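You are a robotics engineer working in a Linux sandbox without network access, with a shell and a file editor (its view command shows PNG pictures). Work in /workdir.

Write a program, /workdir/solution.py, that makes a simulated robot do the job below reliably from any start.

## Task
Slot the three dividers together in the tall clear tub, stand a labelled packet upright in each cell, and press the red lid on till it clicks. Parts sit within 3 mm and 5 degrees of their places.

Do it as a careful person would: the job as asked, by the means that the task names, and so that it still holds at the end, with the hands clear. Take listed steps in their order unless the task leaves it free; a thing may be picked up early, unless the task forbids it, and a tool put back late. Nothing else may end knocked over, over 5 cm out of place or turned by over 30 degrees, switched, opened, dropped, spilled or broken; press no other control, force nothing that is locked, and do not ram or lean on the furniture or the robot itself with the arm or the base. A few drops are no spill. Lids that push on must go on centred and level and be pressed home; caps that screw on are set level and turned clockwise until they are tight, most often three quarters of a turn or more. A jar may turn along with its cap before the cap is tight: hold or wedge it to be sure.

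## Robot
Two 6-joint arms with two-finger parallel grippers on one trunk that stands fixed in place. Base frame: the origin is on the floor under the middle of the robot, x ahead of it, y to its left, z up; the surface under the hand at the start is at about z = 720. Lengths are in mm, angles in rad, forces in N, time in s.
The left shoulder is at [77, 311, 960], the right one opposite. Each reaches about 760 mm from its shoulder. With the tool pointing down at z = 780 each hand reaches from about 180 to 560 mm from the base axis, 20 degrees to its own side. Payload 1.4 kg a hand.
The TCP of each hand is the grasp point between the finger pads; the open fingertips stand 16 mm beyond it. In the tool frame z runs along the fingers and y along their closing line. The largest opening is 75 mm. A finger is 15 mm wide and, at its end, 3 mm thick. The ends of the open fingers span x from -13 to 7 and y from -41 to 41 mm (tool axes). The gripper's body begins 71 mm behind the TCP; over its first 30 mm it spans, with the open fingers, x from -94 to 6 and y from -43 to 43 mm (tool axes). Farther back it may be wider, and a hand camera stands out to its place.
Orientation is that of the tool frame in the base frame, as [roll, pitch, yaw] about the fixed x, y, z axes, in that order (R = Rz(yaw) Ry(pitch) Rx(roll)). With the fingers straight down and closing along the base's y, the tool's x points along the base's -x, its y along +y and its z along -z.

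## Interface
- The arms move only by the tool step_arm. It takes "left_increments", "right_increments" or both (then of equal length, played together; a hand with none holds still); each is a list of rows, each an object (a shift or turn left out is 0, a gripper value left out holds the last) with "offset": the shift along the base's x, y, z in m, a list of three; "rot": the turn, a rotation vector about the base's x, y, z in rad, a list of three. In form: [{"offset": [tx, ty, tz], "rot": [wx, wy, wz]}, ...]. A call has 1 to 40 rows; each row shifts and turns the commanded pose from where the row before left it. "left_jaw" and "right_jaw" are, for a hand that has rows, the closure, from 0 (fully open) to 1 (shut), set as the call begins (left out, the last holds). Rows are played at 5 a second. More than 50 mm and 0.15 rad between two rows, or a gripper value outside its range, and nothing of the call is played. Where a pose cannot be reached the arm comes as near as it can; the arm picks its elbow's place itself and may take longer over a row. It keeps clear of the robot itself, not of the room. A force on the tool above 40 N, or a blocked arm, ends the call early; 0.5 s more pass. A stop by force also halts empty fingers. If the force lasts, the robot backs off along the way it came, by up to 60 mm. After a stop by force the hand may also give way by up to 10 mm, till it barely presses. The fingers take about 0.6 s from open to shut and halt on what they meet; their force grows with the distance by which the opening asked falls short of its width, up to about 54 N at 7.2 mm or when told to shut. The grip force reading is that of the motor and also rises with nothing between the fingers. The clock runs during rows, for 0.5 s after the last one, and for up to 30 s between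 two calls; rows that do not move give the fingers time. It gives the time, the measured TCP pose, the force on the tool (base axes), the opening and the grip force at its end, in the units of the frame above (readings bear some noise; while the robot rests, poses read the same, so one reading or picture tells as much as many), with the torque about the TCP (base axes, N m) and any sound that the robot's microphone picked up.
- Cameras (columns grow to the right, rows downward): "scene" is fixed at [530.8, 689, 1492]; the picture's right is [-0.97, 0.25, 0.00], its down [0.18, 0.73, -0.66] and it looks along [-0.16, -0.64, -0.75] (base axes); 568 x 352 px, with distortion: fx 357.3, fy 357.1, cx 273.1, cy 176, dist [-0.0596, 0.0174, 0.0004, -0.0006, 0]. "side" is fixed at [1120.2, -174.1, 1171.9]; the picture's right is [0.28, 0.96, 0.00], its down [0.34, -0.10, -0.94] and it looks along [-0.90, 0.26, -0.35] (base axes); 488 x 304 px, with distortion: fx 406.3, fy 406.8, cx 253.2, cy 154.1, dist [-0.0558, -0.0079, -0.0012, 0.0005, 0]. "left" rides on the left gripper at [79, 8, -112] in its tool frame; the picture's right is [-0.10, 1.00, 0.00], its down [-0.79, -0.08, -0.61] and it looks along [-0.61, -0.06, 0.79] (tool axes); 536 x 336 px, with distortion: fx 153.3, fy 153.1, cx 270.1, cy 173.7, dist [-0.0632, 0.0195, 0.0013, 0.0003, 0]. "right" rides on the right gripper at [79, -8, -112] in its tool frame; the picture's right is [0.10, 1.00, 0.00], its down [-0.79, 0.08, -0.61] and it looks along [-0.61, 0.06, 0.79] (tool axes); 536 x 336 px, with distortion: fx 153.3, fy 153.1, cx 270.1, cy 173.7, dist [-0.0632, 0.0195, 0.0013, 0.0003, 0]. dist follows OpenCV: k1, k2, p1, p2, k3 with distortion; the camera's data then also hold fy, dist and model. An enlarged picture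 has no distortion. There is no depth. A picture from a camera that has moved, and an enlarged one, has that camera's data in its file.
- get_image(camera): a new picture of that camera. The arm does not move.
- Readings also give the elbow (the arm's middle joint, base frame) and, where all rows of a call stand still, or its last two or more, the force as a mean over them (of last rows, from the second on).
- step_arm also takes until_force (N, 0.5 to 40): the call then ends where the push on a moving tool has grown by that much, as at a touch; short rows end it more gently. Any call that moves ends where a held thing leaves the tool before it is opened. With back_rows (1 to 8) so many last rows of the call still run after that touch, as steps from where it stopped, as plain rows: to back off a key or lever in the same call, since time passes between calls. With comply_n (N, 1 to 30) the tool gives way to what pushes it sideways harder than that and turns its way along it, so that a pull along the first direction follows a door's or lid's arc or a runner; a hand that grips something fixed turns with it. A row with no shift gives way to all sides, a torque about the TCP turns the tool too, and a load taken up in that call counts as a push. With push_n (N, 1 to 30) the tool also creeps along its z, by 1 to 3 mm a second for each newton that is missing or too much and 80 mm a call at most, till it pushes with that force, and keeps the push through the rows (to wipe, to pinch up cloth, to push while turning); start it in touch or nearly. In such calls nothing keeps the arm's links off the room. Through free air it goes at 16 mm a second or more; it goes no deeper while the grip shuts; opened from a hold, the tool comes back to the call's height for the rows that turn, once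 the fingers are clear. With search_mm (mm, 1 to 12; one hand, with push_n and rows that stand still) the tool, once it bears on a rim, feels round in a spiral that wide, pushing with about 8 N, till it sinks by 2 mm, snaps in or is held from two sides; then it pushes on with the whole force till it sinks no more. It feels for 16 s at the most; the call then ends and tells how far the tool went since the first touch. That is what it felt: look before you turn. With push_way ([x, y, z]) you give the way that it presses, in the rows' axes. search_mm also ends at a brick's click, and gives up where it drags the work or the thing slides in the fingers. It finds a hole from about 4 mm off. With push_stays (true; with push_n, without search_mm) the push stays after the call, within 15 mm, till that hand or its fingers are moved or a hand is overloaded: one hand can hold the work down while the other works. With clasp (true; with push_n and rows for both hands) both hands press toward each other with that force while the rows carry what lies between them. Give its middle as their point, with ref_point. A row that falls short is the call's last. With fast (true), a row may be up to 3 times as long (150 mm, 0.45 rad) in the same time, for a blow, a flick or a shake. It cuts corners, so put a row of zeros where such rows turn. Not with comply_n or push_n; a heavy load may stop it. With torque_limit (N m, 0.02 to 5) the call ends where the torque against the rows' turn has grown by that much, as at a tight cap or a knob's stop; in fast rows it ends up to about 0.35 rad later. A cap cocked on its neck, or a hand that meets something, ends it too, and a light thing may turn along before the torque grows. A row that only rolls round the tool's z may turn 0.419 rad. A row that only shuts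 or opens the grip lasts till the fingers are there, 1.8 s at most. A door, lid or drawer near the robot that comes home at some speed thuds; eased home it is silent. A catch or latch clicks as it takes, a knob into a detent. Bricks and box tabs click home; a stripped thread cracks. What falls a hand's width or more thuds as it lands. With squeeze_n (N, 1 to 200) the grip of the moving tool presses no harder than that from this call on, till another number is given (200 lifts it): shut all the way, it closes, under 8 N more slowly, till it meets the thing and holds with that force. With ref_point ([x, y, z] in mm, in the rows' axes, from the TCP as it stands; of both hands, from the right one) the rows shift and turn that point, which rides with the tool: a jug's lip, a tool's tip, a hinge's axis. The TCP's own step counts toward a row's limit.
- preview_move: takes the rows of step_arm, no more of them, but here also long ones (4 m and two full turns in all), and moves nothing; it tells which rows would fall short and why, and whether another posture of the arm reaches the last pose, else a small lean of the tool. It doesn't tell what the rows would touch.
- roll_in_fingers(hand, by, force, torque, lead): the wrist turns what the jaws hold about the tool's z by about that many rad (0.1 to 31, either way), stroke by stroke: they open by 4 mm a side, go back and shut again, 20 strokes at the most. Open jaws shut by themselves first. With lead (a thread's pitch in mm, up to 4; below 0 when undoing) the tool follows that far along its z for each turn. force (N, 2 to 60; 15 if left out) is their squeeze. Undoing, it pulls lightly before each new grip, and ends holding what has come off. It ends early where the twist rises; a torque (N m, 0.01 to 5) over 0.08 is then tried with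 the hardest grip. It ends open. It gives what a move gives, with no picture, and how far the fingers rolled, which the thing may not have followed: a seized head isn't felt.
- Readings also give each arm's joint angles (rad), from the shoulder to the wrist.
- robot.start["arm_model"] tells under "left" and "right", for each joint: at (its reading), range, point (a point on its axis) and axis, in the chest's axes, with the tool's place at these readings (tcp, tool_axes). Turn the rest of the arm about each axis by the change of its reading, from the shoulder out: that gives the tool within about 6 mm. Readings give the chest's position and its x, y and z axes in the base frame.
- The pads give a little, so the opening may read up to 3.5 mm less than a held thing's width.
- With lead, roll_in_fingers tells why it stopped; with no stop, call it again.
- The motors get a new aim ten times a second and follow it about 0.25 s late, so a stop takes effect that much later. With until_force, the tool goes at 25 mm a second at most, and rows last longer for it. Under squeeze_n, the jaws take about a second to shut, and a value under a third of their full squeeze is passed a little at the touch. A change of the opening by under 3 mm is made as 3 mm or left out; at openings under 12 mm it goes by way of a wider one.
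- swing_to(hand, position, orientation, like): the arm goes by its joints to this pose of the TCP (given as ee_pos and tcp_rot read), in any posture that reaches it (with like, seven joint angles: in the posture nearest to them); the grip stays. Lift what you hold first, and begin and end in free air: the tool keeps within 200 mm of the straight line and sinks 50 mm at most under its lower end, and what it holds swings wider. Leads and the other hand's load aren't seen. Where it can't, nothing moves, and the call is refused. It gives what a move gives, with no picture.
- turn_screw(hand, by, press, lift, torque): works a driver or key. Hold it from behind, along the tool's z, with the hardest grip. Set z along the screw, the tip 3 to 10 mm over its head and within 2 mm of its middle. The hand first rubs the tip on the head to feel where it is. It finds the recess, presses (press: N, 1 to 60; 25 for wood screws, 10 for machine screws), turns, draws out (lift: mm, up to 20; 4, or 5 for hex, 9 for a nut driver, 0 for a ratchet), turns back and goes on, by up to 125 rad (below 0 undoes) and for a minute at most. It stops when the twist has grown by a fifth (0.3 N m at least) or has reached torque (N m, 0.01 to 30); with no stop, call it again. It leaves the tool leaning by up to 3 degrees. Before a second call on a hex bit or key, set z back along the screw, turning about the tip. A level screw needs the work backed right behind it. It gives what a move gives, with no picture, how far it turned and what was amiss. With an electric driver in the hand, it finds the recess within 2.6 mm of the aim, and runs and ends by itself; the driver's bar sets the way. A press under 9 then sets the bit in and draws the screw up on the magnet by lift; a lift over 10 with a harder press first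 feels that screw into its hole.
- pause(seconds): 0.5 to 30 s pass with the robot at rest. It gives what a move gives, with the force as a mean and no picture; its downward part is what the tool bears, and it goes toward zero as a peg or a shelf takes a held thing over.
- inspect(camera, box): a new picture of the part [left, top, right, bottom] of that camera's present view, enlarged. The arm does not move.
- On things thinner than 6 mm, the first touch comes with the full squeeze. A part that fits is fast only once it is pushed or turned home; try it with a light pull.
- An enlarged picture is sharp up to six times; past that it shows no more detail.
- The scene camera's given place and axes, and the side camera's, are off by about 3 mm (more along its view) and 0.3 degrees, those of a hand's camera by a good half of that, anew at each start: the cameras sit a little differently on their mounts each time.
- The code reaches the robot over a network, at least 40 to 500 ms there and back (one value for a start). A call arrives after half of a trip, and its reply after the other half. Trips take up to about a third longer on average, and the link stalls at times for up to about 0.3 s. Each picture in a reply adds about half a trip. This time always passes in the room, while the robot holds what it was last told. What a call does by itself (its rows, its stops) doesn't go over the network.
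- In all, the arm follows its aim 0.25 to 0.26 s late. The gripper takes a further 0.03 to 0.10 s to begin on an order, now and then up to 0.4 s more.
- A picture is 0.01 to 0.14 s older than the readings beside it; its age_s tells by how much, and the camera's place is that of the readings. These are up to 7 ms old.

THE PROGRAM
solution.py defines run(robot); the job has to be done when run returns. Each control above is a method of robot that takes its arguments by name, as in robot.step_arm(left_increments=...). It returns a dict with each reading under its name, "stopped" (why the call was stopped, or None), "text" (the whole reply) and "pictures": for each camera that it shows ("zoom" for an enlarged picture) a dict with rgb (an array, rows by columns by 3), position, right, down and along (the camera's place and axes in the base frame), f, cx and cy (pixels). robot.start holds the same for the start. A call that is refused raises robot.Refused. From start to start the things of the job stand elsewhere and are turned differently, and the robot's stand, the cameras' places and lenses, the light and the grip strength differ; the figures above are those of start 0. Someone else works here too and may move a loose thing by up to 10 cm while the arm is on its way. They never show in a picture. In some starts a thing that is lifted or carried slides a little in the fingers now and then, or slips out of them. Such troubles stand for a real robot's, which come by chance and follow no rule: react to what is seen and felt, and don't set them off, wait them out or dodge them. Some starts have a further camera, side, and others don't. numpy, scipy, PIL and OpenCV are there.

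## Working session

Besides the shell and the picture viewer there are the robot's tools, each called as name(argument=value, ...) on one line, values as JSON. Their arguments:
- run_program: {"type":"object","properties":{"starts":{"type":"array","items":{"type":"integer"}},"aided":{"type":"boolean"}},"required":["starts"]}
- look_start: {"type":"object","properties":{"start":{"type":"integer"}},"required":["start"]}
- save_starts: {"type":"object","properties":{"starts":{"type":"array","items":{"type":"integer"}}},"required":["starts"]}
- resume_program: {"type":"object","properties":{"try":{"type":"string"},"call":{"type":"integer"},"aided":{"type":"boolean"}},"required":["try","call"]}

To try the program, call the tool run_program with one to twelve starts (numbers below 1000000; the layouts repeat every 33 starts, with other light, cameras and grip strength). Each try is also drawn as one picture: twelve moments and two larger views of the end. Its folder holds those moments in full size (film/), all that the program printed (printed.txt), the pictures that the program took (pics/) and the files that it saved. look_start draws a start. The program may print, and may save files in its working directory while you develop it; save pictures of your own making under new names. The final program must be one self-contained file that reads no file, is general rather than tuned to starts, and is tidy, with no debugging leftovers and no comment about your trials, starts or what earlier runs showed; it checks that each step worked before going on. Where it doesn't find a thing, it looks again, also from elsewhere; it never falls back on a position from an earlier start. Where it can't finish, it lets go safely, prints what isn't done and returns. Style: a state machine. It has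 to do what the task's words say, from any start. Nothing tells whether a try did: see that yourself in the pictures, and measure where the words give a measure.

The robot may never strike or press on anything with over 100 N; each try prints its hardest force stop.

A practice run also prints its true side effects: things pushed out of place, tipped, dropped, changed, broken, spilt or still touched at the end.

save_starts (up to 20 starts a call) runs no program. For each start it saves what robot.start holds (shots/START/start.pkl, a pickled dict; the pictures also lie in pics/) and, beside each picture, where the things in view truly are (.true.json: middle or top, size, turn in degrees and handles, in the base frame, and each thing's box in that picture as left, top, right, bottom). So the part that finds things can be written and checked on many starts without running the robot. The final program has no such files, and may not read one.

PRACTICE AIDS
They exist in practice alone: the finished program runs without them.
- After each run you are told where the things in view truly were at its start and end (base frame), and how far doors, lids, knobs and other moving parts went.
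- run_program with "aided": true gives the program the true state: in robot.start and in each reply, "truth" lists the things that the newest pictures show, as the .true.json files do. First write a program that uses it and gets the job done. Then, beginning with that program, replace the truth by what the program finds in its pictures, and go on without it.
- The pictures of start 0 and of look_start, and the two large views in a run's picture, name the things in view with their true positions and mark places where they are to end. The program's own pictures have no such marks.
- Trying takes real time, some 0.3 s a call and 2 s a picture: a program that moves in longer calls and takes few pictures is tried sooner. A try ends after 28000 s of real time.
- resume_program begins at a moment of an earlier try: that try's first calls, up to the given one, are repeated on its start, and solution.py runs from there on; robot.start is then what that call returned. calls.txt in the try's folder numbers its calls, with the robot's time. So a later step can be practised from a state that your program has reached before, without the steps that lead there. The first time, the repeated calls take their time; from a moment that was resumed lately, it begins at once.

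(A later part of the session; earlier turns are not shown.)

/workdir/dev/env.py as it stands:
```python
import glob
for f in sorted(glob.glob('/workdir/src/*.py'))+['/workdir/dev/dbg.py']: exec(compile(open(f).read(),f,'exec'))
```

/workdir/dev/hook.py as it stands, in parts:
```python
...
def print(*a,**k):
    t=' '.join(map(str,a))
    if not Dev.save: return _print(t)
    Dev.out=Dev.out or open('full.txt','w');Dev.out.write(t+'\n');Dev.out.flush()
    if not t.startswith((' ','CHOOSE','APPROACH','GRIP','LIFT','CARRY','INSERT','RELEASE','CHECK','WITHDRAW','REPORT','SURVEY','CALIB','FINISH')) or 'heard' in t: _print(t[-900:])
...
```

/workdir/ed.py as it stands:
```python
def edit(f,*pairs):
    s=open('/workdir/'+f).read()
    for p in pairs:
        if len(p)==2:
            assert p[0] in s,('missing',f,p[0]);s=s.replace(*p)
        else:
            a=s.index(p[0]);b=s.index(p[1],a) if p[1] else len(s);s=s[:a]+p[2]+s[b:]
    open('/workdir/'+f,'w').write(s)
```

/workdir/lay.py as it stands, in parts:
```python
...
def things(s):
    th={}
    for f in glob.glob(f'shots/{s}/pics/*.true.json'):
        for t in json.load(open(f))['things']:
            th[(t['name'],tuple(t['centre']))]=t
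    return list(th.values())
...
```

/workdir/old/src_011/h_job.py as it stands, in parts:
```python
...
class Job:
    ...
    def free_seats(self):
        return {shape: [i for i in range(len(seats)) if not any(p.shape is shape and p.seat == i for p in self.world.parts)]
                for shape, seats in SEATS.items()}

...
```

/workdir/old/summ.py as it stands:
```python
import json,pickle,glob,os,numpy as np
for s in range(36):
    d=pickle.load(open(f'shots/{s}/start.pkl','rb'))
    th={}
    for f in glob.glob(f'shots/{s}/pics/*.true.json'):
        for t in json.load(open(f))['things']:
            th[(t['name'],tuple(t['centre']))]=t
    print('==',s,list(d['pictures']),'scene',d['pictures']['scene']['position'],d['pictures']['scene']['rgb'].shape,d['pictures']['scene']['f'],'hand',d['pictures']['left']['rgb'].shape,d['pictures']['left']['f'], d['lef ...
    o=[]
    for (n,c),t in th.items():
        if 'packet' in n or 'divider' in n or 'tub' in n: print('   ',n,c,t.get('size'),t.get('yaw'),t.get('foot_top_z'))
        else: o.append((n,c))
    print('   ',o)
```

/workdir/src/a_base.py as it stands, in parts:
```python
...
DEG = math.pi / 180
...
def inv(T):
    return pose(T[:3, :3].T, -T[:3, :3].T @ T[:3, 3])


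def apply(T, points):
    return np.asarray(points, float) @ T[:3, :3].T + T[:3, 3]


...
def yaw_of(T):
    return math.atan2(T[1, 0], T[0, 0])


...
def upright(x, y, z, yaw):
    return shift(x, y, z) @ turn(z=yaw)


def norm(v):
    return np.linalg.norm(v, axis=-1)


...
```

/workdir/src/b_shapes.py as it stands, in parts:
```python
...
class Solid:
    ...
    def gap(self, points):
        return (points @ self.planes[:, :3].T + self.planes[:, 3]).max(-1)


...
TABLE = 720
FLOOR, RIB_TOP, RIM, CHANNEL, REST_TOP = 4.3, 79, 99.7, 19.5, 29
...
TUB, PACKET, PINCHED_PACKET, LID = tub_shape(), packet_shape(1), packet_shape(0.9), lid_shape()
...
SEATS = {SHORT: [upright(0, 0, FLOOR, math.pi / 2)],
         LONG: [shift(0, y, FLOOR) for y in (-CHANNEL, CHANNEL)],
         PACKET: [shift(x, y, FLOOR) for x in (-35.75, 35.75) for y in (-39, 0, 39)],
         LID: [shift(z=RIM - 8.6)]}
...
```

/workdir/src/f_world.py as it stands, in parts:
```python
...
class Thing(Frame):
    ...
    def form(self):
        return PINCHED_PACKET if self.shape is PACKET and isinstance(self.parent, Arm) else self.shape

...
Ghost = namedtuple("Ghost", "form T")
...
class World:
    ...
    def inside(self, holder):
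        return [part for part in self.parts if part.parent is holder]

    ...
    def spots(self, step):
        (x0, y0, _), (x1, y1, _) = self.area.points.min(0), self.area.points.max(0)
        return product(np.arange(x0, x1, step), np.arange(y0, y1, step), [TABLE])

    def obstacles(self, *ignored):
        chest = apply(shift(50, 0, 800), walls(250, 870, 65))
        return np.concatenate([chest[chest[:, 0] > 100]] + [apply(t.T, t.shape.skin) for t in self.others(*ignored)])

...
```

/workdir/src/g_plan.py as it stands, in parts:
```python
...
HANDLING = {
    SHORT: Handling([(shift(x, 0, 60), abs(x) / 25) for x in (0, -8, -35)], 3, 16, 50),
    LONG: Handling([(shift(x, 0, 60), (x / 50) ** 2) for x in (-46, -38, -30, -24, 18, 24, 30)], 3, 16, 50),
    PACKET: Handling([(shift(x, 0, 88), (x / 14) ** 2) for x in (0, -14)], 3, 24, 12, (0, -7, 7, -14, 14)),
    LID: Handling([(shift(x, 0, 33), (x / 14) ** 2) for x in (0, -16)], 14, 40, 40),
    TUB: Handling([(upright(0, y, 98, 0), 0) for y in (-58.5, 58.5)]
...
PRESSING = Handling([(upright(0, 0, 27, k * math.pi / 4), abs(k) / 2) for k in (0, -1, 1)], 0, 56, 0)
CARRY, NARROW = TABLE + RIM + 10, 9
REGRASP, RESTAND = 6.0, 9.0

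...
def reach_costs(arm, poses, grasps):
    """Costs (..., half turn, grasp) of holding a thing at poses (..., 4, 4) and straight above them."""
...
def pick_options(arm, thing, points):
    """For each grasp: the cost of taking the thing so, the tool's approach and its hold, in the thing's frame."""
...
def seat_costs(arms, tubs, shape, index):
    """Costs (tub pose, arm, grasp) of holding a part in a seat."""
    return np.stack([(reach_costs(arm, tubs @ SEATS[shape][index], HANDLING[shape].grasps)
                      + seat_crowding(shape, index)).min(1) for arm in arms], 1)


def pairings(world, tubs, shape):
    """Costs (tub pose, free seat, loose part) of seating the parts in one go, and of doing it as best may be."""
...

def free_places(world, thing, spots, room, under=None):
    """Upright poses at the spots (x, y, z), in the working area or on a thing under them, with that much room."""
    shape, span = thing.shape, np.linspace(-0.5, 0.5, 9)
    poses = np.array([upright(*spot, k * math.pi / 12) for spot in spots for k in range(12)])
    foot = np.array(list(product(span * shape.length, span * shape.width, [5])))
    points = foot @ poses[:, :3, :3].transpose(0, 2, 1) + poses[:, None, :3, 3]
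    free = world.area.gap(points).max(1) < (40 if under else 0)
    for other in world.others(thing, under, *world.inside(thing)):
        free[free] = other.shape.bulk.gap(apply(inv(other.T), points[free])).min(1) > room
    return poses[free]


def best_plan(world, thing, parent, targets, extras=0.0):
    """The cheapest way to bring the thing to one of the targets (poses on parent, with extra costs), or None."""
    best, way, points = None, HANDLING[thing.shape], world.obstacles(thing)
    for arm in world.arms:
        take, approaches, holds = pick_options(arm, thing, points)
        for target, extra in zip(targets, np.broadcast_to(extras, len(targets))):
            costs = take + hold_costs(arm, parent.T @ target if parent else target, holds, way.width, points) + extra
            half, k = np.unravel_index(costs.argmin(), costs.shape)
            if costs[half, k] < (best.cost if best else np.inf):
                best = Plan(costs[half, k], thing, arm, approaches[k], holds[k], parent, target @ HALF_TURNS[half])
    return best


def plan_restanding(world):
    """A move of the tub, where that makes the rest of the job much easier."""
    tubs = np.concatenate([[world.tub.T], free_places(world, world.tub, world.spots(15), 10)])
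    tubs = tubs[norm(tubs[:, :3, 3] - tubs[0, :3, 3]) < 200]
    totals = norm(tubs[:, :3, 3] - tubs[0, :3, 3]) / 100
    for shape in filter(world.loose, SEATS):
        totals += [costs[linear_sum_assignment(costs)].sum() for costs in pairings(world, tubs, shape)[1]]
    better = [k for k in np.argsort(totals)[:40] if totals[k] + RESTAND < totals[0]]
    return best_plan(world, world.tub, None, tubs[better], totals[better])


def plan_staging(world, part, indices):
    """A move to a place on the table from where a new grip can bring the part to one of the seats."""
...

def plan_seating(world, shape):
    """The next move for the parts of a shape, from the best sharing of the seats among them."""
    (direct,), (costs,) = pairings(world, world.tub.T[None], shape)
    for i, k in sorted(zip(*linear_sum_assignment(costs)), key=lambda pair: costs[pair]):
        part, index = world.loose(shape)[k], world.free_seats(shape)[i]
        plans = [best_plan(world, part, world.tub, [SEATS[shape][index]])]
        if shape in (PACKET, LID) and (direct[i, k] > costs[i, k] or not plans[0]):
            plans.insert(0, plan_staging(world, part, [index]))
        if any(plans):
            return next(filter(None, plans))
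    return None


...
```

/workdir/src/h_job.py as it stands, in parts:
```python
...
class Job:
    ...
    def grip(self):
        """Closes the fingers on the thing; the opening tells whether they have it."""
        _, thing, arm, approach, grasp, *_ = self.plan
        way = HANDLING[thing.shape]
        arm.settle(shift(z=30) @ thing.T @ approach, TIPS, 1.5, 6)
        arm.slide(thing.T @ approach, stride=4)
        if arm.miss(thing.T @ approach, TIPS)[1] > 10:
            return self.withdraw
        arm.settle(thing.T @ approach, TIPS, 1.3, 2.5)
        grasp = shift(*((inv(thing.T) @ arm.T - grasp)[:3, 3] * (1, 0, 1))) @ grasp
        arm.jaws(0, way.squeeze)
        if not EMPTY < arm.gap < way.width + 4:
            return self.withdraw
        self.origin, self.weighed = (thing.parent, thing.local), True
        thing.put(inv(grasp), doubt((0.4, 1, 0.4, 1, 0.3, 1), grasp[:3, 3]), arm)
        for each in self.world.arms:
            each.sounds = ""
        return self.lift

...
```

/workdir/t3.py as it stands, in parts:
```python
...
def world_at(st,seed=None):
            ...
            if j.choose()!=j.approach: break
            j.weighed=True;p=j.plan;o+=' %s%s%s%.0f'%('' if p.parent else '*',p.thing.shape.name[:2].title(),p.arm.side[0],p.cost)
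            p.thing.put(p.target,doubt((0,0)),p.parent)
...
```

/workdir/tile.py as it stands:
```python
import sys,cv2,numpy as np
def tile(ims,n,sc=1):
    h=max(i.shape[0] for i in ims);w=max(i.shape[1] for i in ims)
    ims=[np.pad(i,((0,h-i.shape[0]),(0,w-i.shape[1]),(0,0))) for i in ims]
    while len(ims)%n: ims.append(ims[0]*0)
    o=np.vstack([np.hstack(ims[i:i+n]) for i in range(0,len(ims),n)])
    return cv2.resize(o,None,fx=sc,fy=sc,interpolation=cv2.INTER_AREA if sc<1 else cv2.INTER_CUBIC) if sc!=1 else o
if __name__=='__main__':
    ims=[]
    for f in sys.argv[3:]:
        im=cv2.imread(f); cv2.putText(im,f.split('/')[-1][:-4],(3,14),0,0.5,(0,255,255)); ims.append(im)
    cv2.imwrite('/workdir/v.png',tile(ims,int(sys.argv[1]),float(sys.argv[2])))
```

run_program(starts=[17,19,24,25,26,27,28,29,31,32])

```text
start 17: the program ran to its end; ended at 793 s after 571 calls; force stops 0; side effects: none; picture: runs/021_start17/film.png
truly, at the start (base frame, mm): tall clear tub middle [520.0, -92.0, 770.0], turned -93.0 degrees; short divider middle [415.0, 55.0, 766.0], turned -3.0 degrees; long divider middle [417.0, 83.0, 766.0], turned -3.0 degrees; long divider middle [414.0, 27.0, 766.0], turned -3.0 degrees; yellow label packet middle [462.0, -346.0, 764.0], turned 163.0 degrees; yellow label packet middle [380.0, -90.0, 764.0], turned -18.0 degrees; yellow label packet middle [414.0, -290.0, 764.0], turned 176.0 degrees; yellow label packet middle [386.0, -171.0, 764.0], turned -40.0 degrees; yellow label packet middle [504.0, -216.0, 764.0], turned -61.0 degrees; yellow label packet middle [562.0, -309.0, 764.0], turned 89.0 degrees; red tub lid middle [507.0, 248.0, 736.0], turned 100.0 degrees; flour scoop middle [650.0,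 -230.0, 736.0], turned -86.0 degrees; divider rest middle [415.0, 55.0, 734.0], turned -93.0 degrees
truly, at the end (base frame, mm): tall clear tub middle [500.0, -106.0, 770.0], turned 166.0 degrees; short divider middle [500.0, -107.0, 756.0], turned 76.0 degrees; long divider middle [505.0, -88.0, 756.0], turned -14.0 degrees; long divider middle [496.0, -125.0, 756.0], turned -14.0 degrees; yellow label packet middle [467.0, -99.0, 768.0], turned 166.0 degrees; yellow label packet middle [527.0, -154.0, 768.0], turned -14.0 degrees; yellow label packet middle [476.0, -61.0, 768.0], turned 166.0 degrees; yellow label packet middle [546.0, -78.0, 768.0], turned -14.0 degrees; yellow label packet middle [536.0, -116.0, 768.0], turned -14.0 degrees; yellow label packet middle [457.0, -136.0, 768.0], turned 166.0 degrees; red tub lid middle [500.0, -106.0, 827.0], turned 166.0 degrees; divider rest middle [415.0, 55.0, 734.0], turned -93.0 degrees
truly, parts that move: kitchen scale tare button slides from 0 (shut) to 2 (open) mm: -0 at the start, -0 to -0 on the way, -0 at the end
PRESS c550 770s
   TEXT 562 heard: snap
Done: three dividers and six packets are in the tub, and the lid has clicked home.
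END c571 806s

start 19: the program ran to its end; ended at 1129 s after 661 calls; force stops 0; side effects: none; picture: runs/021_start19/film.png
truly, at the start (base frame, mm): tall clear tub middle [516.0, -188.0, 770.0], turned 103.0 degrees; short divider middle [509.0, -38.0, 766.0], turned 3.0 degrees; long divider middle [507.0, -10.0, 766.0], turned 3.0 degrees; long divider middle [510.0, -66.0, 766.0], turned 3.0 degrees; yellow label packet middle [373.0, -293.0, 764.0], turned 5.0 degrees; yellow label packet middle [390.0, -154.0, 764.0], turned -21.0 degrees; yellow label packet middle [433.0, -357.0, 764.0], turned -173.0 degrees; yellow label packet middle [403.0, -431.0, 764.0], turned -65.0 degrees; yellow label packet middle [573.0, -359.0, 764.0], turned 94.0 degrees; yellow label packet middle [521.0, -347.0, 764.0], turned -69.0 degrees; red tub lid middle [514.0, 118.0, 737.0], turned -71.0 degrees; divider rest middle [509.0, -38.0, 734.0], turned -87.0 degrees; flour scoop middle [650.0, -330.0, 736.0], turned -86.0 degrees
truly, at the end (base frame, mm): tall clear tub middle [515.0, -187.0, 770.0], turned 104.0 degrees; short divider middle [515.0, -187.0, 756.0], turned 14.0 degrees; long divider middle [496.0, -191.0, 756.0], turned -76.0 degrees; long divider middle [534.0, -182.0, 756.0], turned 104.0 degrees; yellow label packet middle [469.0, -162.0, 768.0], turned 104.0 degrees; yellow label packet middle [507.0, -154.0, 768.0], turned 104.0 degrees; yellow label packet middle [486.0, -231.0, 768.0], turned 104.0 degrees; yellow label packet middle [562.0, -214.0, 768.0], turned 104.0 degrees; yellow label packet middle [543.0, -145.0, 768.0], turned -76.0 degrees; yellow label packet middle [522.0, -223.0, 768.0], turned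 -76.0 degrees; red tub lid middle [515.0, -187.0, 827.0], turned 104.0 degrees
truly, parts that move: kitchen scale tare button slides from 0 (shut) to 2 (open) mm: -0 at the start, -0 to -0 on the way, -0 at the end
PRESS c643 1073s
   TEXT 652 heard: snap
Done: three dividers and six packets are in the tub, and the lid has clicked home.
END c661 1105s

start 24: the program ran to its end; ended at 911 s after 530 calls; force stops 0; side effects: none; picture: runs/021_start24/film.png
truly, at the start (base frame, mm): tall clear tub middle [411.0, -79.0, 770.0], turned -90.0 degrees; short divider middle [403.0, 127.0, 766.0], turned -2.0 degrees; long divider middle [404.0, 155.0, 766.0], turned -2.0 degrees; long divider middle [402.0, 99.0, 766.0], turned -2.0 degrees; yellow label packet middle [292.0, 8.0, 764.0], turned -36.0 degrees; yellow label packet middle [342.0, -279.0, 764.0], turned -49.0 degrees; yellow label packet middle [559.0, -16.0, 764.0], turned 147.0 degrees; yellow label packet middle [296.0, -118.0, 764.0], turned 159.0 degrees; yellow label packet middle [464.0, -304.0, 764.0], turned 172.0 degrees; yellow label packet middle [469.0, -193.0, 764.0], turned 177.0 degrees; red tub lid middle [460.0, 270.0, 736.0], turned 169.0 degrees; divider rest middle [403.0, 127.0, 734.0], turned -92.0 degrees; flour scoop middle [600.0, -180.0, 736.0], turned -86.0 degrees; small zip bag middle [580.0, 192.0, 722.0]; small zip bag middle [582.0, 82.0, 722.0]; small zip bag middle [585.0, 302.0, 722.0]
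truly, at the end (base frame, mm): tall clear tub middle [408.0, -76.0, 770.0], turned -91.0 degrees; short divider middle [408.0, -76.0, 756.0], turned -1.0 degrees; long divider middle [427.0, -77.0, 756.0], turned -91.0 degrees; long divider middle [389.0, -76.0, 756.0], turned -91.0 degrees; yellow label packet middle [449.0, -42.0, 768.0], turned -91.0 degrees; yellow label packet middle [407.0, -113.0, 768.0], turned 89.0 degrees; yellow label packet middle [408.0, -39.0, 768.0], turned 88.0 degrees; yellow label packet middle [369.0, -42.0, 768.0], turned -91.0 degrees; yellow label packet middle [369.0, -110.0, 768.0], turned -92.0 degrees; yellow label packet middle [446.0, -111.0, 768.0], turned -91.0 degrees; red tub lid middle [408.0, -76.0, 827.0], turned 89.0 degrees; divider rest middle [403.0, 126.0, 734.0], turned -92.0 degrees; small zip bag middle [585.0, 302.0, 722.0]
truly, parts that move: kitchen scale tare button slides from 0 (shut) to 2 (open) mm: -0 at the start, -0 to -0 on the way, -0 at the end
PRESS c510 870s
   TEXT 522 heard: snap
Done: three dividers and six packets are in the tub, and the lid has clicked home.
END c530 906s

start 25: the program ran to its end; ended at 884 s after 562 calls; force stops 0; side effects: none; picture: runs/021_start25/film.png
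truly, at the start (base frame, mm): tall clear tub middle [478.0, 25.0, 770.0], turned -93.0 degrees; short divider middle [398.0, 157.0, 766.0], turned -1.0 degrees; long divider middle [399.0, 185.0, 766.0], turned -1.0 degrees; long divider middle [398.0, 129.0, 766.0], turned -1.0 degrees; yellow label packet middle [368.0, 48.0, 764.0], turned 44.0 degrees; yellow label packet middle [479.0, -135.0, 764.0], turned 57.0 degrees; yellow label packet middle [601.0, 22.0, 764.0], turned 57.0 degrees; yellow label packet middle [449.0, -211.0, 764.0], turned 20.0 degrees; yellow label packet middle [537.0, 163.0, 764.0], turned -115.0 degrees; yellow label packet middle [556.0, -160.0, 764.0], turned 119.0 degrees; red tub lid middle [477.0, 401.0, 736.0], turned -174.0 degrees; divider rest middle [398.0, 157.0, 734.0], turned -91.0 degrees
truly, at the end (base frame, mm): tall clear tub middle [457.0, -16.0, 770.0], turned -93.0 degrees; short divider middle [457.0, -16.0, 756.0], turned -3.0 degrees; long divider middle [437.0, -15.0, 756.0], turned -93.0 degrees; long divider middle [476.0, -17.0, 756.0], turned -93.0 degrees; yellow label packet middle [459.0, 21.0, 768.0], turned 87.0 degrees; yellow label packet middle [456.0, -51.0, 768.0], turned 87.0 degrees; yellow label packet middle [498.0, 15.0, 768.0], turned 88.0 degrees; yellow label packet middle [418.0, -50.0, 768.0], turned 88.0 degrees; yellow label packet middle [421.0, 23.0, 768.0], turned 87.0 degrees; yellow label packet middle [494.0, -55.0, 768.0], turned -92.0 degrees; red tub lid middle [457.0, -16.0, 827.0], turned 87.0 degrees; divider rest middle [398.0, 157.0, 734.0], turned -91.0 degrees
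truly, parts that move: kitchen scale tare button slides from 0 (shut) to 2 (open) mm: -0 at the start, -0 to -0 on the way, -0 at the end
FOLLOW_TUB c85 161s
PRESS c542 867s
   TEXT 553 heard: snap
Done: three dividers and six packets are in the tub, and the lid has clicked home.
END c562 903s

start 26: the program ran to its end; ended at 976 s after 615 calls; force stops 0; side effects: none; picture: runs/021_start26/film.png
truly, at the start (base frame, mm): tall clear tub middle [506.0, -65.0, 770.0], turned -99.0 degrees; short divider middle [466.0, 111.0, 766.0], turned 2.0 degrees; long divider middle [465.0, 139.0, 766.0], turned 2.0 degrees; long divider middle [467.0, 83.0, 766.0], turned 2.0 degrees; yellow label packet middle [538.0, -201.0, 764.0], turned -143.0 degrees; yellow label packet middle [354.0, -210.0, 764.0], turned -96.0 degrees; yellow label packet middle [428.0, -214.0, 764.0], turned -49.0 degrees; yellow label packet middle [474.0, -322.0, 764.0], turned 71.0 degrees; yellow label packet middle [378.0, -32.0, 764.0], turned -2.0 degrees; yellow label packet middle [576.0, -308.0, 764.0], turned -80.0 degrees; red tub lid middle [529.0, 309.0, 736.0], turned 164.0 degrees; divider rest middle [466.0, 111.0, 734.0], turned -88.0 degrees; small zip bag middle [630.0, 142.0, 722.0]; small zip bag middle [632.0, 32.0, 722.0]; small zip bag middle [635.0, 252.0, 722.0]
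truly, at the end (base frame, mm): tall clear tub middle [473.0, -91.0, 770.0], turned -30.0 degrees; short divider middle [473.0, -91.0, 756.0], turned 60.0 degrees; long divider middle [464.0, -109.0, 756.0], turned -30.0 degrees; long divider middle [483.0, -75.0, 756.0], turned -30.0 degrees; yellow label packet middle [504.0, -109.0, 768.0], turned 150.0 degrees; yellow label packet middle [442.0, -74.0, 768.0], turned 149.0 degrees; yellow label packet middle [484.0, -142.0, 768.0], turned -30.0 degrees; yellow label packet middle [463.0, -40.0, 768.0], turned -30.0 degrees; yellow label packet middle [422.0, -107.0, 768.0], turned -30.0 degrees; yellow label packet middle [524.0, -74.0, 768.0], turned -30.0 degrees; red tub lid middle [473.0, -91.0, 827.0], turned 150.0 degrees; divider rest middle [466.0, 111.0, 734.0], turned -88.0 degrees
truly, parts that move: kitchen scale tare button slides from 0 (shut) to 2 (open) mm: -0 at the start, -0 to -0 on the way, -0 at the end
PRESS c593 919s
   TEXT 606 heard: snap
Done: three dividers and six packets are in the tub, and the lid has clicked home.
END c615 957s

start 27: the program ran to its end; ended at 997 s after 612 calls; force stops 0; side effects: none; picture: runs/021_start27/film.png
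truly, at the start (base frame, mm): tall clear tub middle [543.0, -210.0, 770.0], turned -83.0 degrees; short divider middle [456.0, -29.0, 766.0], turned 25.0 degrees; long divider middle [445.0, -4.0, 766.0], turned 25.0 degrees; long divider middle [468.0, -55.0, 766.0], turned 25.0 degrees; yellow label packet middle [451.0, -376.0, 764.0], turned 12.0 degrees; yellow label packet middle [405.0, -256.0, 764.0], turned 105.0 degrees; yellow label packet middle [624.0, -54.0, 765.0], turned 175.0 degrees; yellow label packet middle [541.0, -430.0, 764.0], turned -34.0 degrees; yellow label packet middle [423.0, -162.0, 764.0], turned 128.0 degrees; yellow label packet middle [619.0, -424.0, 764.0], turned -1.0 degrees; red tub lid middle [523.0, 145.0, 736.0], turned -91.0 degrees
truly, at the end (base frame, mm): tall clear tub middle [515.0, -271.0, 770.0], turned -15.0 degrees; short divider middle [515.0, -271.0, 756.0], turned 75.0 degrees; long divider middle [521.0, -251.0, 756.0], turned -15.0 degrees; long divider middle [511.0, -290.0, 756.0], turned -15.0 degrees; yellow label packet middle [469.0, -299.0, 768.0], turned -16.0 degrees; yellow label packet middle [491.0, -224.0, 768.0], turned -16.0 degrees; yellow label packet middle [551.0, -279.0, 768.0], turned 164.0 degrees; yellow label packet middle [559.0, -242.0, 768.0], turned -16.0 degrees; yellow label packet middle [538.0, -318.0, 768.0], turned 165.0 degrees; yellow label packet middle [480.0, -261.0, 768.0], turned -16.0 degrees; red tub lid middle [515.0, -271.0, 827.0], turned 165.0 degrees
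truly, parts that move: kitchen scale tare button slides from 0 (shut) to 2 (open) mm: -0 at the start, -0 to -0 on the way, -0 at the end
PRESS c595 946s
   TEXT 603 heard: snap
Done: three dividers and six packets are in the tub, and the lid has clicked home.
END c612 971s

start 28: the program ran to its end; ended at 1026 s after 567 calls; force stops 0; side effects: none; picture: runs/021_start28/film.png
truly, at the start (base frame, mm): tall clear tub middle [457.0, -108.0, 770.0], turned -107.0 degrees; short divider middle [459.0, 107.0, 766.0], turned -22.0 degrees; long divider middle [469.0, 133.0, 766.0], turned -22.0 degrees; long divider middle [448.0, 81.0, 766.0], turned -22.0 degrees; yellow label packet middle [323.0, 17.0, 764.0], turned 52.0 degrees; yellow label packet middle [320.0, -117.0, 764.0], turned 10.0 degrees; yellow label packet middle [330.0, -197.0, 764.0], turned -157.0 degrees; yellow label packet middle [481.0, -246.0, 764.0], turned -69.0 degrees; yellow label packet middle [469.0, -328.0, 764.0], turned -18.0 degrees; yellow label packet middle [312.0, -319.0, 764.0], turned -149.0 degrees; red tub lid middle [481.0, 275.0, 738.0], turned 152.0 degrees
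truly, at the end (base frame, mm): tall clear tub middle [403.0, -27.0, 770.0], turned -105.0 degrees; short divider middle [403.0, -27.0, 756.0], turned -15.0 degrees; long divider middle [421.0, -33.0, 756.0], turned -105.0 degrees; long divider middle [384.0, -22.0, 756.0], turned -105.0 degrees; yellow label packet middle [374.0, 17.0, 768.0], turned 76.0 degrees; yellow label packet middle [450.0, -4.0, 768.0], turned 76.0 degrees; yellow label packet middle [355.0, -54.0, 768.0], turned -104.0 degrees; yellow label packet middle [411.0, 6.0, 768.0], turned 76.0 degrees; yellow label packet middle [394.0, -63.0, 768.0], turned 76.0 degrees; yellow label packet middle [431.0, -72.0, 768.0], turned -104.0 degrees; red tub lid middle [403.0, -27.0, 827.0], turned 76.0 degrees; divider rest middle [459.0, 107.0, 734.0], turned -112.0 degrees; small zip bag middle [585.0, 252.0, 722.0]; flour scoop middle [600.0, -230.0, 736.0], turned -86.0 degrees
truly, parts that move: kitchen scale tare button slides from 0 (shut) to 2 (open) mm: -0 at the start, -0 to -0 on the way, -0 at the end
PRESS c548 933s
   TEXT 559 heard: snap
Done: three dividers and six packets are in the tub, and the lid has clicked home.
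END c567 967s

start 29: the program ran to its end; ended at 788 s after 532 calls; force stops 0; side effects: none; picture: runs/021_start29/film.png
truly, at the start (base frame, mm): tall clear tub middle [440.0, -185.0, 770.0], turned -90.0 degrees; short divider middle [424.0, -45.0, 766.0], turned -7.0 degrees; long divider middle [427.0, -17.0, 766.0], turned -7.0 degrees; long divider middle [421.0, -73.0, 766.0], turned -7.0 degrees; yellow label packet middle [313.0, -262.0, 764.0], turned 41.0 degrees; yellow label packet middle [336.0, -412.0, 764.0], turned 110.0 degrees; yellow label packet middle [479.0, -398.0, 764.0], turned -88.0 degrees; yellow label packet middle [310.0, -322.0, 764.0], turned 2.0 degrees; yellow label packet middle [400.0, -298.0, 764.0], turned -168.0 degrees; yellow label packet middle [418.0, -378.0, 764.0], turned 138.0 degrees; red tub lid middle [462.0, 185.0, 736.0], turned -127.0 degrees; clear tub middle [651.0, 439.0, 747.0], turned -90.0 degrees; small zip bag middle [585.0, 152.0, 722.0]
truly, at the end (base frame, mm): tall clear tub middle [441.0, -184.0, 770.0], turned -90.0 degrees; short divider middle [441.0, -184.0, 756.0], turned 0.0 degrees; long divider middle [421.0, -185.0, 756.0], turned 90.0 degrees; long divider middle [460.0, -184.0, 756.0], turned 90.0 degrees; yellow label packet middle [401.0, -150.0, 768.0], turned 90.0 degrees; yellow label packet middle [440.0, -147.0, 768.0], turned -90.0 degrees; yellow label packet middle [480.0, -146.0, 768.0], turned 90.0 degrees; yellow label packet middle [403.0, -219.0, 768.0], turned 90.0 degrees; yellow label packet middle [441.0, -218.0, 768.0], turned -90.0 degrees; yellow label packet middle [480.0, -219.0, 768.0], turned -90.0 degrees; red tub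 lid middle [441.0, -184.0, 827.0], turned -90.0 degrees; flour scoop middle [600.0, -330.0, 736.0], turned -86.0 degrees; divider rest middle [424.0, -46.0, 734.0], turned -97.0 degrees
truly, parts that move: kitchen scale tare button slides from 0 (shut) to 2 (open) mm: -0 at the start, -0 to -0 on the way, -0 at the end
PRESS c516 795s
   TEXT 524 heard: snap
Done: three dividers and six packets are in the tub, and the lid has clicked home.
END c532 819s

start 31: the program ran to its end; ended at 932 s after 569 calls; force stops 0; side effects: none; picture: runs/021_start31/film.png
truly, at the start (base frame, mm): tall clear tub middle [486.0, -95.0, 770.0], turned -92.0 degrees; short divider middle [554.0, 78.0, 766.0], turned -3.0 degrees; long divider middle [556.0, 106.0, 766.0], turned -3.0 degrees; long divider middle [553.0, 50.0, 766.0], turned -3.0 degrees; yellow label packet middle [465.0, -228.0, 764.0], turned 168.0 degrees; yellow label packet middle [469.0, -322.0, 764.0], turned -65.0 degrees; yellow label packet middle [356.0, -180.0, 764.0], turned -7.0 degrees; yellow label packet middle [415.0, -317.0, 764.0], turned 91.0 degrees; yellow label packet middle [606.0, -92.0, 764.0], turned -71.0 degrees; yellow label packet middle [347.0, -338.0, 764.0], turned 96.0 degrees; red tub lid middle [475.0, 267.0, 736.0], turned 9.0 degrees; divider rest middle [554.0, 78.0, 734.0], turned -93.0 degrees; small zip bag middle [630.0, 142.0, 722.0]; small zip bag middle [632.0, 32.0, 722.0]; small zip bag middle [635.0, 252.0, 722.0]
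truly, at the end (base frame, mm): tall clear tub middle [405.0, -63.0, 770.0], turned -90.0 degrees; short divider middle [405.0, -63.0, 756.0], turned 0.0 degrees; long divider middle [424.0, -63.0, 756.0], turned -90.0 degrees; long divider middle [386.0, -62.0, 756.0], turned -90.0 degrees; yellow label packet middle [366.0, -27.0, 768.0], turned -90.0 degrees; yellow label packet middle [367.0, -99.0, 768.0], turned 91.0 degrees; yellow label packet middle [405.0, -26.0, 768.0], turned 90.0 degrees; yellow label packet middle [446.0, -25.0, 768.0], turned 90.0 degrees; yellow label packet middle [406.0, -97.0, 768.0], turned -91.0 degrees; yellow label packet middle [445.0, -99.0, 768.0], turned -89.0 degrees; red tub lid middle [405.0, -63.0, 827.0], turned -90.0 degrees
truly, parts that move: kitchen scale tare button slides from 0 (shut) to 2 (open) mm: -0 at the start, -0 to -0 on the way, -0 at the end
PRESS c550 896s
   TEXT 561 heard: snap
Done: three dividers and six packets are in the tub, and the lid has clicked home.
END c569 930s

start 32: the program ran to its end; ended at 826 s after 517 calls; force stops 0; side effects: none; picture: runs/021_start32/film.png
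truly, at the start (base frame, mm): tall clear tub middle [434.0, -169.0, 770.0], turned -80.0 degrees; short divider middle [422.0, 1.0, 766.0], turned -4.0 degrees; long divider middle [424.0, 29.0, 766.0], turned -4.0 degrees; long divider middle [420.0, -27.0, 766.0], turned -4.0 degrees; yellow label packet middle [307.0, -16.0, 764.0], turned 69.0 degrees; yellow label packet middle [383.0, -308.0, 764.0], turned -113.0 degrees; yellow label packet middle [480.0, -388.0, 764.0], turned 160.0 degrees; yellow label packet middle [311.0, -334.0, 764.0], turned -98.0 degrees; yellow label packet middle [505.0, -307.0, 764.0], turned -140.0 degrees; yellow label packet middle [313.0, -181.0, 764.0], turned -61.0 degrees; red tub lid middle [397.0, 150.0, 736.0], turned 171.0 degrees; divider rest middle [422.0, 1.0, 734.0], turned -94.0 degrees; flour scoop middle [600.0, -280.0, 736.0], turned -86.0 degrees; small zip bag middle [585.0, 202.0, 722.0]; clear tub middle [651.0, 489.0, 747.0], turned -90.0 degrees; small zip bag middle [582.0, -18.0, 722.0]
truly, at the end (base frame, mm): tall clear tub middle [433.0, -175.0, 770.0], turned -79.0 degrees; short divider middle [433.0, -175.0, 756.0], turned 11.0 degrees; long divider middle [413.0, -179.0, 756.0], turned -79.0 degrees; long divider middle [451.0, -171.0, 756.0], turned -79.0 degrees; yellow label packet middle [402.0, -217.0, 768.0], turned 101.0 degrees; yellow label packet middle [426.0, -140.0, 768.0], turned -79.0 degrees; yellow label packet middle [440.0, -211.0, 768.0], turned 102.0 degrees; yellow label packet middle [389.0, -148.0, 768.0], turned 101.0 degrees; yellow label packet middle [464.0, -132.0, 768.0], turned -78.0 degrees; yellow label packet middle [478.0, -203.0, 768.0], turned -79.0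 degrees; red tub lid middle [433.0, -175.0, 827.0], turned 101.0 degrees; flour scoop middle [600.0, -280.0, 736.0], turned -86.0 degrees; small zip bag middle [585.0, 202.0, 722.0]
truly, parts that move: kitchen scale tare button slides from 0 (shut) to 2 (open) mm: -0 at the start, -0 to -0 on the way, -0 at the end
PRESS c498 793s
   TEXT 509 heard: snap
Done: three dividers and six packets are in the tub, and the lid has clicked home.
END c517 825s
```

look_start(start=30)

```text
clock: 0.0
left_ee_pos: [300.6, 142.7, 965.6]
left_tcp_rot: [-3.131, 0.002, 3.131]
left_wrist_force: [-0.3, 0.6, 0.1]
left_ft_torque: [-0.02, -0.02, 0.0]
left_finger_gap: 74.9
left_grasp_force: 0.0
left_joint angles: [0.503, 0.197, 0.0, 1.665, 1.272, 1.564, 0.49]
left_elbow: [123.0, 265.0, 1218.9]
right_ee_pos: [265.0, -456.2, 963.2]
right_tcp_rot: [-3.141, -0.017, 3.136]
right_wrist_force: [-0.1, -0.5, 0.2]
right_ft_torque: [0.01, 0.0, -0.05]
right_finger_gap: 74.9
right_grasp_force: 0.2
right_joint angles: [-0.555, 0.099, 0.0, 1.791, 1.265, 1.58, -0.55]
right_elbow: [98.8, -324.2, 1223.0]
chest position: [-0.2, 0.2, 960.0]
chest axes: [[1.0, -0.0002, 0.0], [0.0002, 1.0, 0.0], [0.0, 0.0, 1.0]]
pictures: runs/022_start30/pics/000_scene.png, runs/022_start30/pics/000_right.png, runs/022_start30/pics/000_left.png, runs/022_start30/pics/000_side.png
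```

```bash
cd /workdir && mkdir -p old/src_021 && cp src/*.py old/src_021/ && python3 summ.py 021; python3 - <<'E'
import cv2,numpy as np
a=cv2.imread('runs/022_start30/pics/000_scene.png');b=cv2.imread('runs/022_start30/pics/000_side.png')
print(a.shape,b.shape)
E
python3 -c "
from lay import things
for t in things(30): print(t['name'],t['centre'],t.get('yaw'),t.get('size'))"
```

```text
021_start17  Tur@64:1.1 Shr@101:0.3 Lor@142:0.2 Lor@195:0.1 Par@241:0.3 Par@286:0.5 Par@334:0.8 Par@375:0.5 Par@415:1.0 Par@459:0.9 Lil@502:0.6 | settle 40 2 ['Done']
021_start19  Shr@65:0.4 Lor@114:0.4 Lor@161:0.6 Par@208:0.7 Par@255:0.9 Par@295:1.6 Par@336:1.1S0/6 Par@388:2.7I2B1 Par@463:1.5 Par@506:1.4 Lil@561:1.8 Lir@598:0.1S2/6 | settle 54 1 ['Done']
021_start24  Shl@65:0.5 Lol@106:0.2M1 Lol@151:0.3M1 Par@196:0.6 Par@248:0.8 Par@289:1.2 Par@330:1.1 Par@373:1.3 Pal@414:0.6M1 Lil@468:0.3 | settle 24 0 ['Done']
021_start25  Shl@66:0.4M1 Lol@117:0.5 Lol@169:0.6 Par@215:0.4 Pal@257:1.0M2 Par@311:1.3 Pal@354:0.8M2 Par@405:1.5 Par@455:2.1 Lil@502:0.1 | settle 39 1 ['Done']
021_start26  Tur@91:0.4 Shr@129:0.4 Lol@175:0.4 Lol@223:0.3 Par@271:1.0 Par@322:0.6 Par@373:1.2 Par@420:0.7 Par@461:0.6 Par@502:1.1 Lil@549:0.6 | settle 44 1 ['Done']
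021_start27  Tur@64:--M1F1 Tur@77:0.5 Shr@112:0.4 Lor@157:0.0 Lor@202:0.4 Par@248:0.5 Par@290:1.6 Par@331:1.2 Par@374:1.2 Par@421:0.5 Par@466:1.1S2/7 Lil@511:0.4 Lir@554:0.3S1/6 | settle 40 0 ['Done']
021_start28  Tur@65:0.6 Shl@103:0.5 Lol@151:0.4 Lol@196:0.5M1 Par@240:0.4 Par@283:1.5 Par@326:0.7 Par@371:1.9 Pal@417:0.6M1 Par@464:0.7 Lil@509:0.1 | settle 25 0 ['Done']
021_start29  Shr@64:0.5 Lor@110:0.0 Lor@163:0.4 Par@208:1.0 Par@251:1.7 Par@297:0.9 Par@348:0.7 Par@390:1.2 Par@433:1.5 Lir@477:0.9 | settle 41 3 ['Done']
021_start31  Tur@65:1.0 Shl@103:0.2 Lol@147:0.4 Lol@192:0.1 Par@238:0.6 Par@281:0.7 Par@321:0.6 Par@363:0.9 Par@407:1.6 Pal@451:0.9 Lil@506:0.4 | settle 34 0 ['Done']
021_start32  Shr@64:0.6 Lor@107:0.3 Lor@152:0.2 Par@204:0.9 Par@245:0.2 Par@286:0.5 Par@328:1.2 Par@369:0.6 Par@409:0.6 Lil@450:0.1 | settle 24 1 ['Done']
(352, 568, 3) (304, 488, 3)
tall clear tub [576.0, -39.0, 770.0] -81.0 [146.0, 120.0, 100.0]
short divider [526.0, 100.0, 766.0] 2.0 [112.0, 3.0, 64.0]
long divider [525.0, 128.0, 766.0] 2.0 [138.0, 3.0, 64.0]
long divider [527.0, 72.0, 766.0] 2.0 [138.0, 3.0, 64.0]
yellow label packet [461.0, -61.0, 764.0] 55.0 [58.0, 25.0, 88.0]
yellow label packet [431.0, -218.0, 764.0] -108.0 [58.0, 25.0, 88.0]
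yellow label packet [399.0, -33.0, 764.0] 74.0 [58.0, 25.0, 88.0]
yellow label packet [513.0, -247.0, 764.0] 19.0 [58.0, 25.0, 88.0]
yellow label packet [569.0, -174.0, 764.0] 136.0 [58.0, 25.0, 88.0]
yellow label packet [600.0, -287.0, 764.0] -106.0 [58.0, 25.0, 88.0]
red tub lid [480.0, 311.0, 736.0] 128.0 [154.0, 128.0, 32.0]
divider rest [526.0, 100.0, 734.0] -88.0 [80.0, 110.0, 29.0]
```

View /workdir/runs/022_start30/pics/000_scene.png

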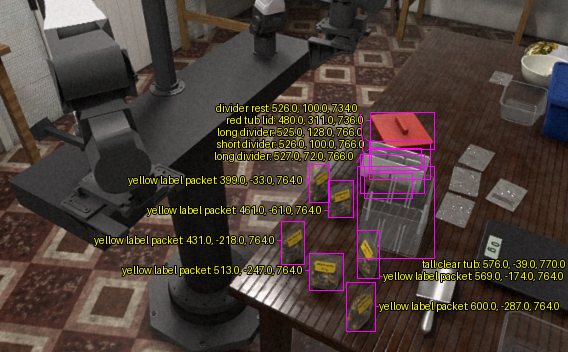

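```bash
cd /workdir && cat > t4.py <<'E'
import sys
from t3 import *
st=int(sys.argv[1]);j=world_at(st,None);w=j.world
xs=np.arange(380,600,20);ys=np.arange(-360,341,30)
tubs=np.array([upright(x,y,TABLE,k*math.pi/12) for x in xs for y in ys for k in range(12)])
tot=np.zeros(len(tubs))
for shape in SEATS:
    tot+=[c[linear_sum_assignment(c)].sum() for c in pairings(w,tubs,shape)[1]]
tot=tot.reshape(len(xs),len(ys),12)
print('    ',' '.join('%4d'%y for y in ys))
for x,r in zip(xs,tot): print(x,' ',' '.join('%4d'%v for v in r.min(1)))
print(w.area.points[w.area.points[:,2]==0][:,:2].round().tolist())
for room in 10,5,2:
    f=free_places(w,w.tub,w.spots(10),room)
    t=np.zeros(len(f))
    for shape in SEATS: t+=[c[linear_sum_assignment(c)].sum() for c in pairings(w,f,shape)[1]]
    print(room,len(f),[(f[k][:2,3].round().tolist(),round(yaw_of(f[k])/DEG),round(t[k])) for k in np.argsort(t)[:4]])
E
python3 t4.py 30
```

```text
     -360 -330 -300 -270 -240 -210 -180 -150 -120  -90  -60  -30    0   30   60   90  120  150  180  210  240  270  300  330
380    120  120  120   24   20   16   14   11    9    8    7    7    7    8    8    8    9   11   14   18   23   26   31   35
400    120  120  120   25   21   17   14   13   10    8    7    7    8    8    8    9    9   12   16   20   24   28   34   36
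420    120  120  120  120   22   19   16   14   11    9    8    8    8    8    8    9   11   14   18   22   26   29   35   36
440    120  120  120  120   25   21   17   14   13   10    9    8    8    8    9   10   12   16   20   24   28   32   35   36
460    120  120  120  120  120   22   19   17   14   12   10    9    8    9    9   11   14   18   23   26   29   35   36   36
480    120  120  120  120  120   25   22   18   16   15   12   10   10    9   11   13   17   21   24   28   32   35   36   36
500    120  120  120  120  120  120   23   21   18   16   15   13   12   12   13   16   20   24   27   30   35   36   36   36
520    120  120  120  120  120  120   26   24   22   20   19   17   16   15   17   20   23   28   30   33   36   36   36   36
540    121  121  121  121  121  121  121   27   25   24   23   23   22   21   23   24   28   32   34   37   37   37   37   37
560    121  121  121  121  121  121  122  123   30   29   29   30   29   28   29   32   35   37   39   40   39   38   39   38
580    123  123  123  123  123  123  124  126  128   36   38   39   36   36   39   42   43   43   44   43   42   42   42   42
[[634.0, 52.0], [657.0, -112.0], [657.0, -92.0], [400.0, -252.0], [369.0, -67.0], [369.0, -47.0], [480.0, -328.0], [500.0, -328.0], [588.0, 300.0], [473.0, 421.0], [493.0, 421.0], [372.0, 342.0]]
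10 14 [([559.0, -48.0], 75, 136), ([559.0, -38.0], 105, 150), ([569.0, -38.0], 105, 260), ([569.0, -48.0], 105, 262)]
5 27 [([559.0, -18.0], 15, 29), ([569.0, -48.0], 15, 33), ([569.0, -68.0], 0, 34), ([559.0, -38.0], 120, 70)]
2 53 [([559.0, -58.0], 165, 29), ([559.0, -18.0], 15, 29), ([559.0, -78.0], 165, 29), ([559.0, -68.0], 165, 29)]
```

```bash
cd /workdir && python3 - <<'E'
from ed import edit
edit('src/g_plan.py',
("def free_places(","def best_plan(",'''def footprints(shape, poses):
    span = np.linspace(-0.5, 0.5, 9)
    foot = np.array(list(product(span * shape.length, span * shape.width, [5])))
    return foot @ poses[:, :3, :3].transpose(0, 2, 1) + poses[:, None, :3, 3]


def clearance(shape, poses, other):
    return other.form.bulk.gap(apply(inv(other.T), footprints(shape, poses))).min(1)


def free_places(world, shape, spots, others, room, overhang=0):
    """Upright poses at the spots (x, y, z), within the working area, that leave that much room to the others."""
    poses = np.array([upright(*spot, k * math.pi / 12) for spot in spots for k in range(12)])
    poses = poses[world.area.gap(footprints(shape, poses)).max(1) < overhang]
    for other in others:
        poses = poses[clearance(shape, poses, other) > room]
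    return poses


'''),
("def plan_restanding(","def plan_seating(",'''def plan_staging(world, part, tub, indices):
    """A move to a place on the table from where a new grip can bring the part to one of the seats of a tub there."""
    way, others = HANDLING[part.shape], [Ghost(TUB, tub), *world.others(part, world.rest)]
    places = free_places(world, part.shape, world.spots(25), others + [world.rest], 25)
    if part.shape is LID:
        on_rest = apply(world.rest.T, list(product((-20, 0, 20), (-15, 0, 15), [REST_TOP])))
        places = np.concatenate([places, free_places(world, LID, on_rest, others, 15, overhang=40)])
    put = np.min([seat_costs(world.arms, tub[None], part.shape, index)[0] for index in indices], 0)
    reach = np.stack([reach_costs(arm, places, way.grasps).min(1) for arm in world.arms], 1)
    onward = (reach + put + way.costs).min((1, 2))
    there = (reach + [pick_options(arm, part, world.obstacles(part))[0] for arm in world.arms]).min((1, 2))
    likely = np.argsort(there + onward)[:12]
    return best_plan(world, part, None, places[likely], onward[likely])


def plan_restanding(world):
    """A move of the tub, or first of a packet in its way, where that makes the rest of the job much easier."""
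    tub, packets = world.tub, [packet for packet in world.packets if not packet.parent]
    places = free_places(world, TUB, world.spots(15), world.others(tub, *world.inside(tub), *packets), TUB_ROOM)
    places = np.concatenate([[tub.T], places[norm((places - tub.T)[:, :3, 3]) < 200]])
    totals = RESTAND + norm((places - tub.T)[:, :3, 3]) / 100
    totals += sum(MAKE_ROOM * (clearance(TUB, places, packet) <= TUB_ROOM) for packet in packets)
    totals[0] = 0
    for shape in filter(world.loose, SEATS):
        totals += [costs[linear_sum_assignment(costs)].sum() for costs in pairings(world, places, shape)[1]]
    better = [k for k in np.argsort(totals)[:40] if totals[k] < totals[0]]
    plan = best_plan(world, tub, None, places[better], totals[better])
    for packet in packets if plan else ():
        if clearance(TUB, plan.target[None], packet) <= TUB_ROOM:
            return plan_staging(world, packet, plan.target, world.free_seats(PACKET))
    return plan


'''),
("plan_staging(world, part, [index])","plan_staging(world, part, world.tub.T, [index])"),
("""CARRY, NARROW = TABLE + RIM + 10, 9
REGRASP, RESTAND = 6.0, 9.0""","""CARRY, NARROW, TUB_ROOM = TABLE + RIM + 10, 9, 10
REGRASP, RESTAND, MAKE_ROOM = 6.0, 9.0, 8.0"""))
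edit('src/h_job.py',("self.origin, self.weighed = (thing.parent, thing.local), True","self.origin = thing.parent, thing.local\n        self.weighed |= thing.shape is not PACKET"))
edit('t3.py',("j.weighed=True;p=j.plan;","p=j.plan;j.weighed|=p.thing.shape is not PACKET;"))
E
(python3 t3.py 1 > t3_1.txt &  python3 t3.py 2 > t3_2.txt; wait); cat t3_1.txt; grep -E 'FAIL|\*Pa' t3_2.txt
```

```text
 0 Shl3 Lol1 Lol1 Par0 Par0 Par1 Par1 Par1 Par3 Lil1 8.5s
 1 Shr0 Lor0 Lor0 Par0 Par0 Par0 Par0 Par0 Par0 Lir1 10.7s
 2 Shr0 Lor0 Lol1 Par0 Par0 Par0 Par0 Par1 Par2 Lil1 6.7s
 3 Shr0 Lor0 Lor0 Par0 Par0 Par0 Par0 Par1 Par1 Lil0 7.7s
 4 Shr3 Lor1 Lol2 Par0 Par0 Par0 Par0 Par1 Par1 Lil4 6.9s
 5 Shl0 Lol0 Lol0 Par0 Par0 Pal0 Par0 Par3 Par5 Lil0 3.8s
 6 *Tur20 Shr0 Lor0 Lor0 Par0 Par0 Par1 Par1 Par1 Par2 Lil4 7.5s
 7 Shr0 Lor0 Lor0 Par0 Par0 Par0 Par0 Par0 Par0 Lil2 6.7s
 8 *Tur18 Shr0 Lor0 Lor1 Par0 Par0 Par0 Par0 Par1 Par3 Lil1 9.4s
 9 *Tur18 Shr0 Lor0 Lor0 Par0 Par0 Par2 Par1 Par1 Par3 Lil2 9.2s
10 Shl0 Lol0 Lol0 Par0 Pal0 Par0 Pal0 Par1 Par4 Lil0 6.9s
11 Shl0 Lor1 Lol1 Par0 Par0 Par0 Par1 Par1 Par1 Lil3 8.8s
12 *Tur28 Shl1 Lol1 Lol2 Par1 Pal1 Par1 Pal2 Par3 Par3 Lil1 7.1s
13 Shl3 Lol2 Lor3 Par0 Par0 Par0 Par0 Par2 Par3 Lil2 9.2s
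14 Shr1 Lor1 Lor1 Par0 Par0 Par1 Par1 Par3 Par3 *Lil3 Lir1 6.5s
15 Shl1 Lol1 Lor1 Par0 Par0 Par0 Par0 Par1 Par1 Lil1 9.7s
16 Shr0 Lor0 Lor0 Par0 Par0 Par0 Par2 Par4 Pal7 *Lil0 Lir0 6.0s
17 *Tur19 Shr0 Lor0 Lor1 Par0 Par0 Par1 Par1 Par1 Par2 Lil2 7.5s
18 Shl1 Lor1 Lor2 Par0 Par0 Par0 Par0 Par0 Par1 Lil4 8.3s
19 *Tur21 Shr0 Lor0 Lor0 Par0 Par0 Par0 Par0 Par1 Par3 *Lil0 Lir0 7.2s
20 Shl1 Lol0 Lol1 Par0 Par0 Par0 Par0 Par1 Par3 Lil0 10.9s
21 Shl0 Lol0 Lor0 Par0 Par0 Par0 Par0 Par0 Par0 Lil0 9.7s
22 Shl0 Lol0 Lol0 Par0 Par0 Par0 Par0 Par0 Par3 Lil0 7.6s
23 Shr0 Lor0 Lor0 Par0 Par0 Par0 Par2 Par3 Par5 *Lil5 Lir4 5.4s
24 Shl0 Lol0 Lol1 Par0 Par0 Par0 Par0 Par1 Pal2 Lil0 10.1s
25 Shl0 Lol0 Lol1 Par1 Pal0 Par1 Par3 Pal5 Par6 Lil0 3.9s
26 *Tur21 Shr3 Lol1 Lol1 Par1 Par0 Par0 Par0 Par1 Par3 Lil1 7.5s
27 *Tur24 Shr0 Lor0 Lor0 Par0 Par0 Par0 Par1 Par1 Par4 *Lil0 Lir0 6.4s
28 *Tur13 Shl0 Lol0 Lol0 Par0 Par0 Par0 Pal1 Par0 Par1 Lil0 10.3s
29 Shr0 Lor0 Lor0 Par0 Par0 Par0 Par0 Par1 Par1 Lir3 7.0s
30 *Par0 *Tul27 Shl2 Lol0 FAIL could not reach to put the long divider in its place 14.9s
31 *Tur26 Shl1 Lol0 Lol1 Par0 Par0 Par0 Par0 Par1 Pal10 Lil0 8.8s
32 Shr0 Lor0 Lor0 Par0 Par0 Par0 Par0 Par0 Par1 Lil2 7.3s
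30 *Par0 *Tul30 Shl2 Lol0 FAIL could not reach to put the long divider in its place 15.0s
```

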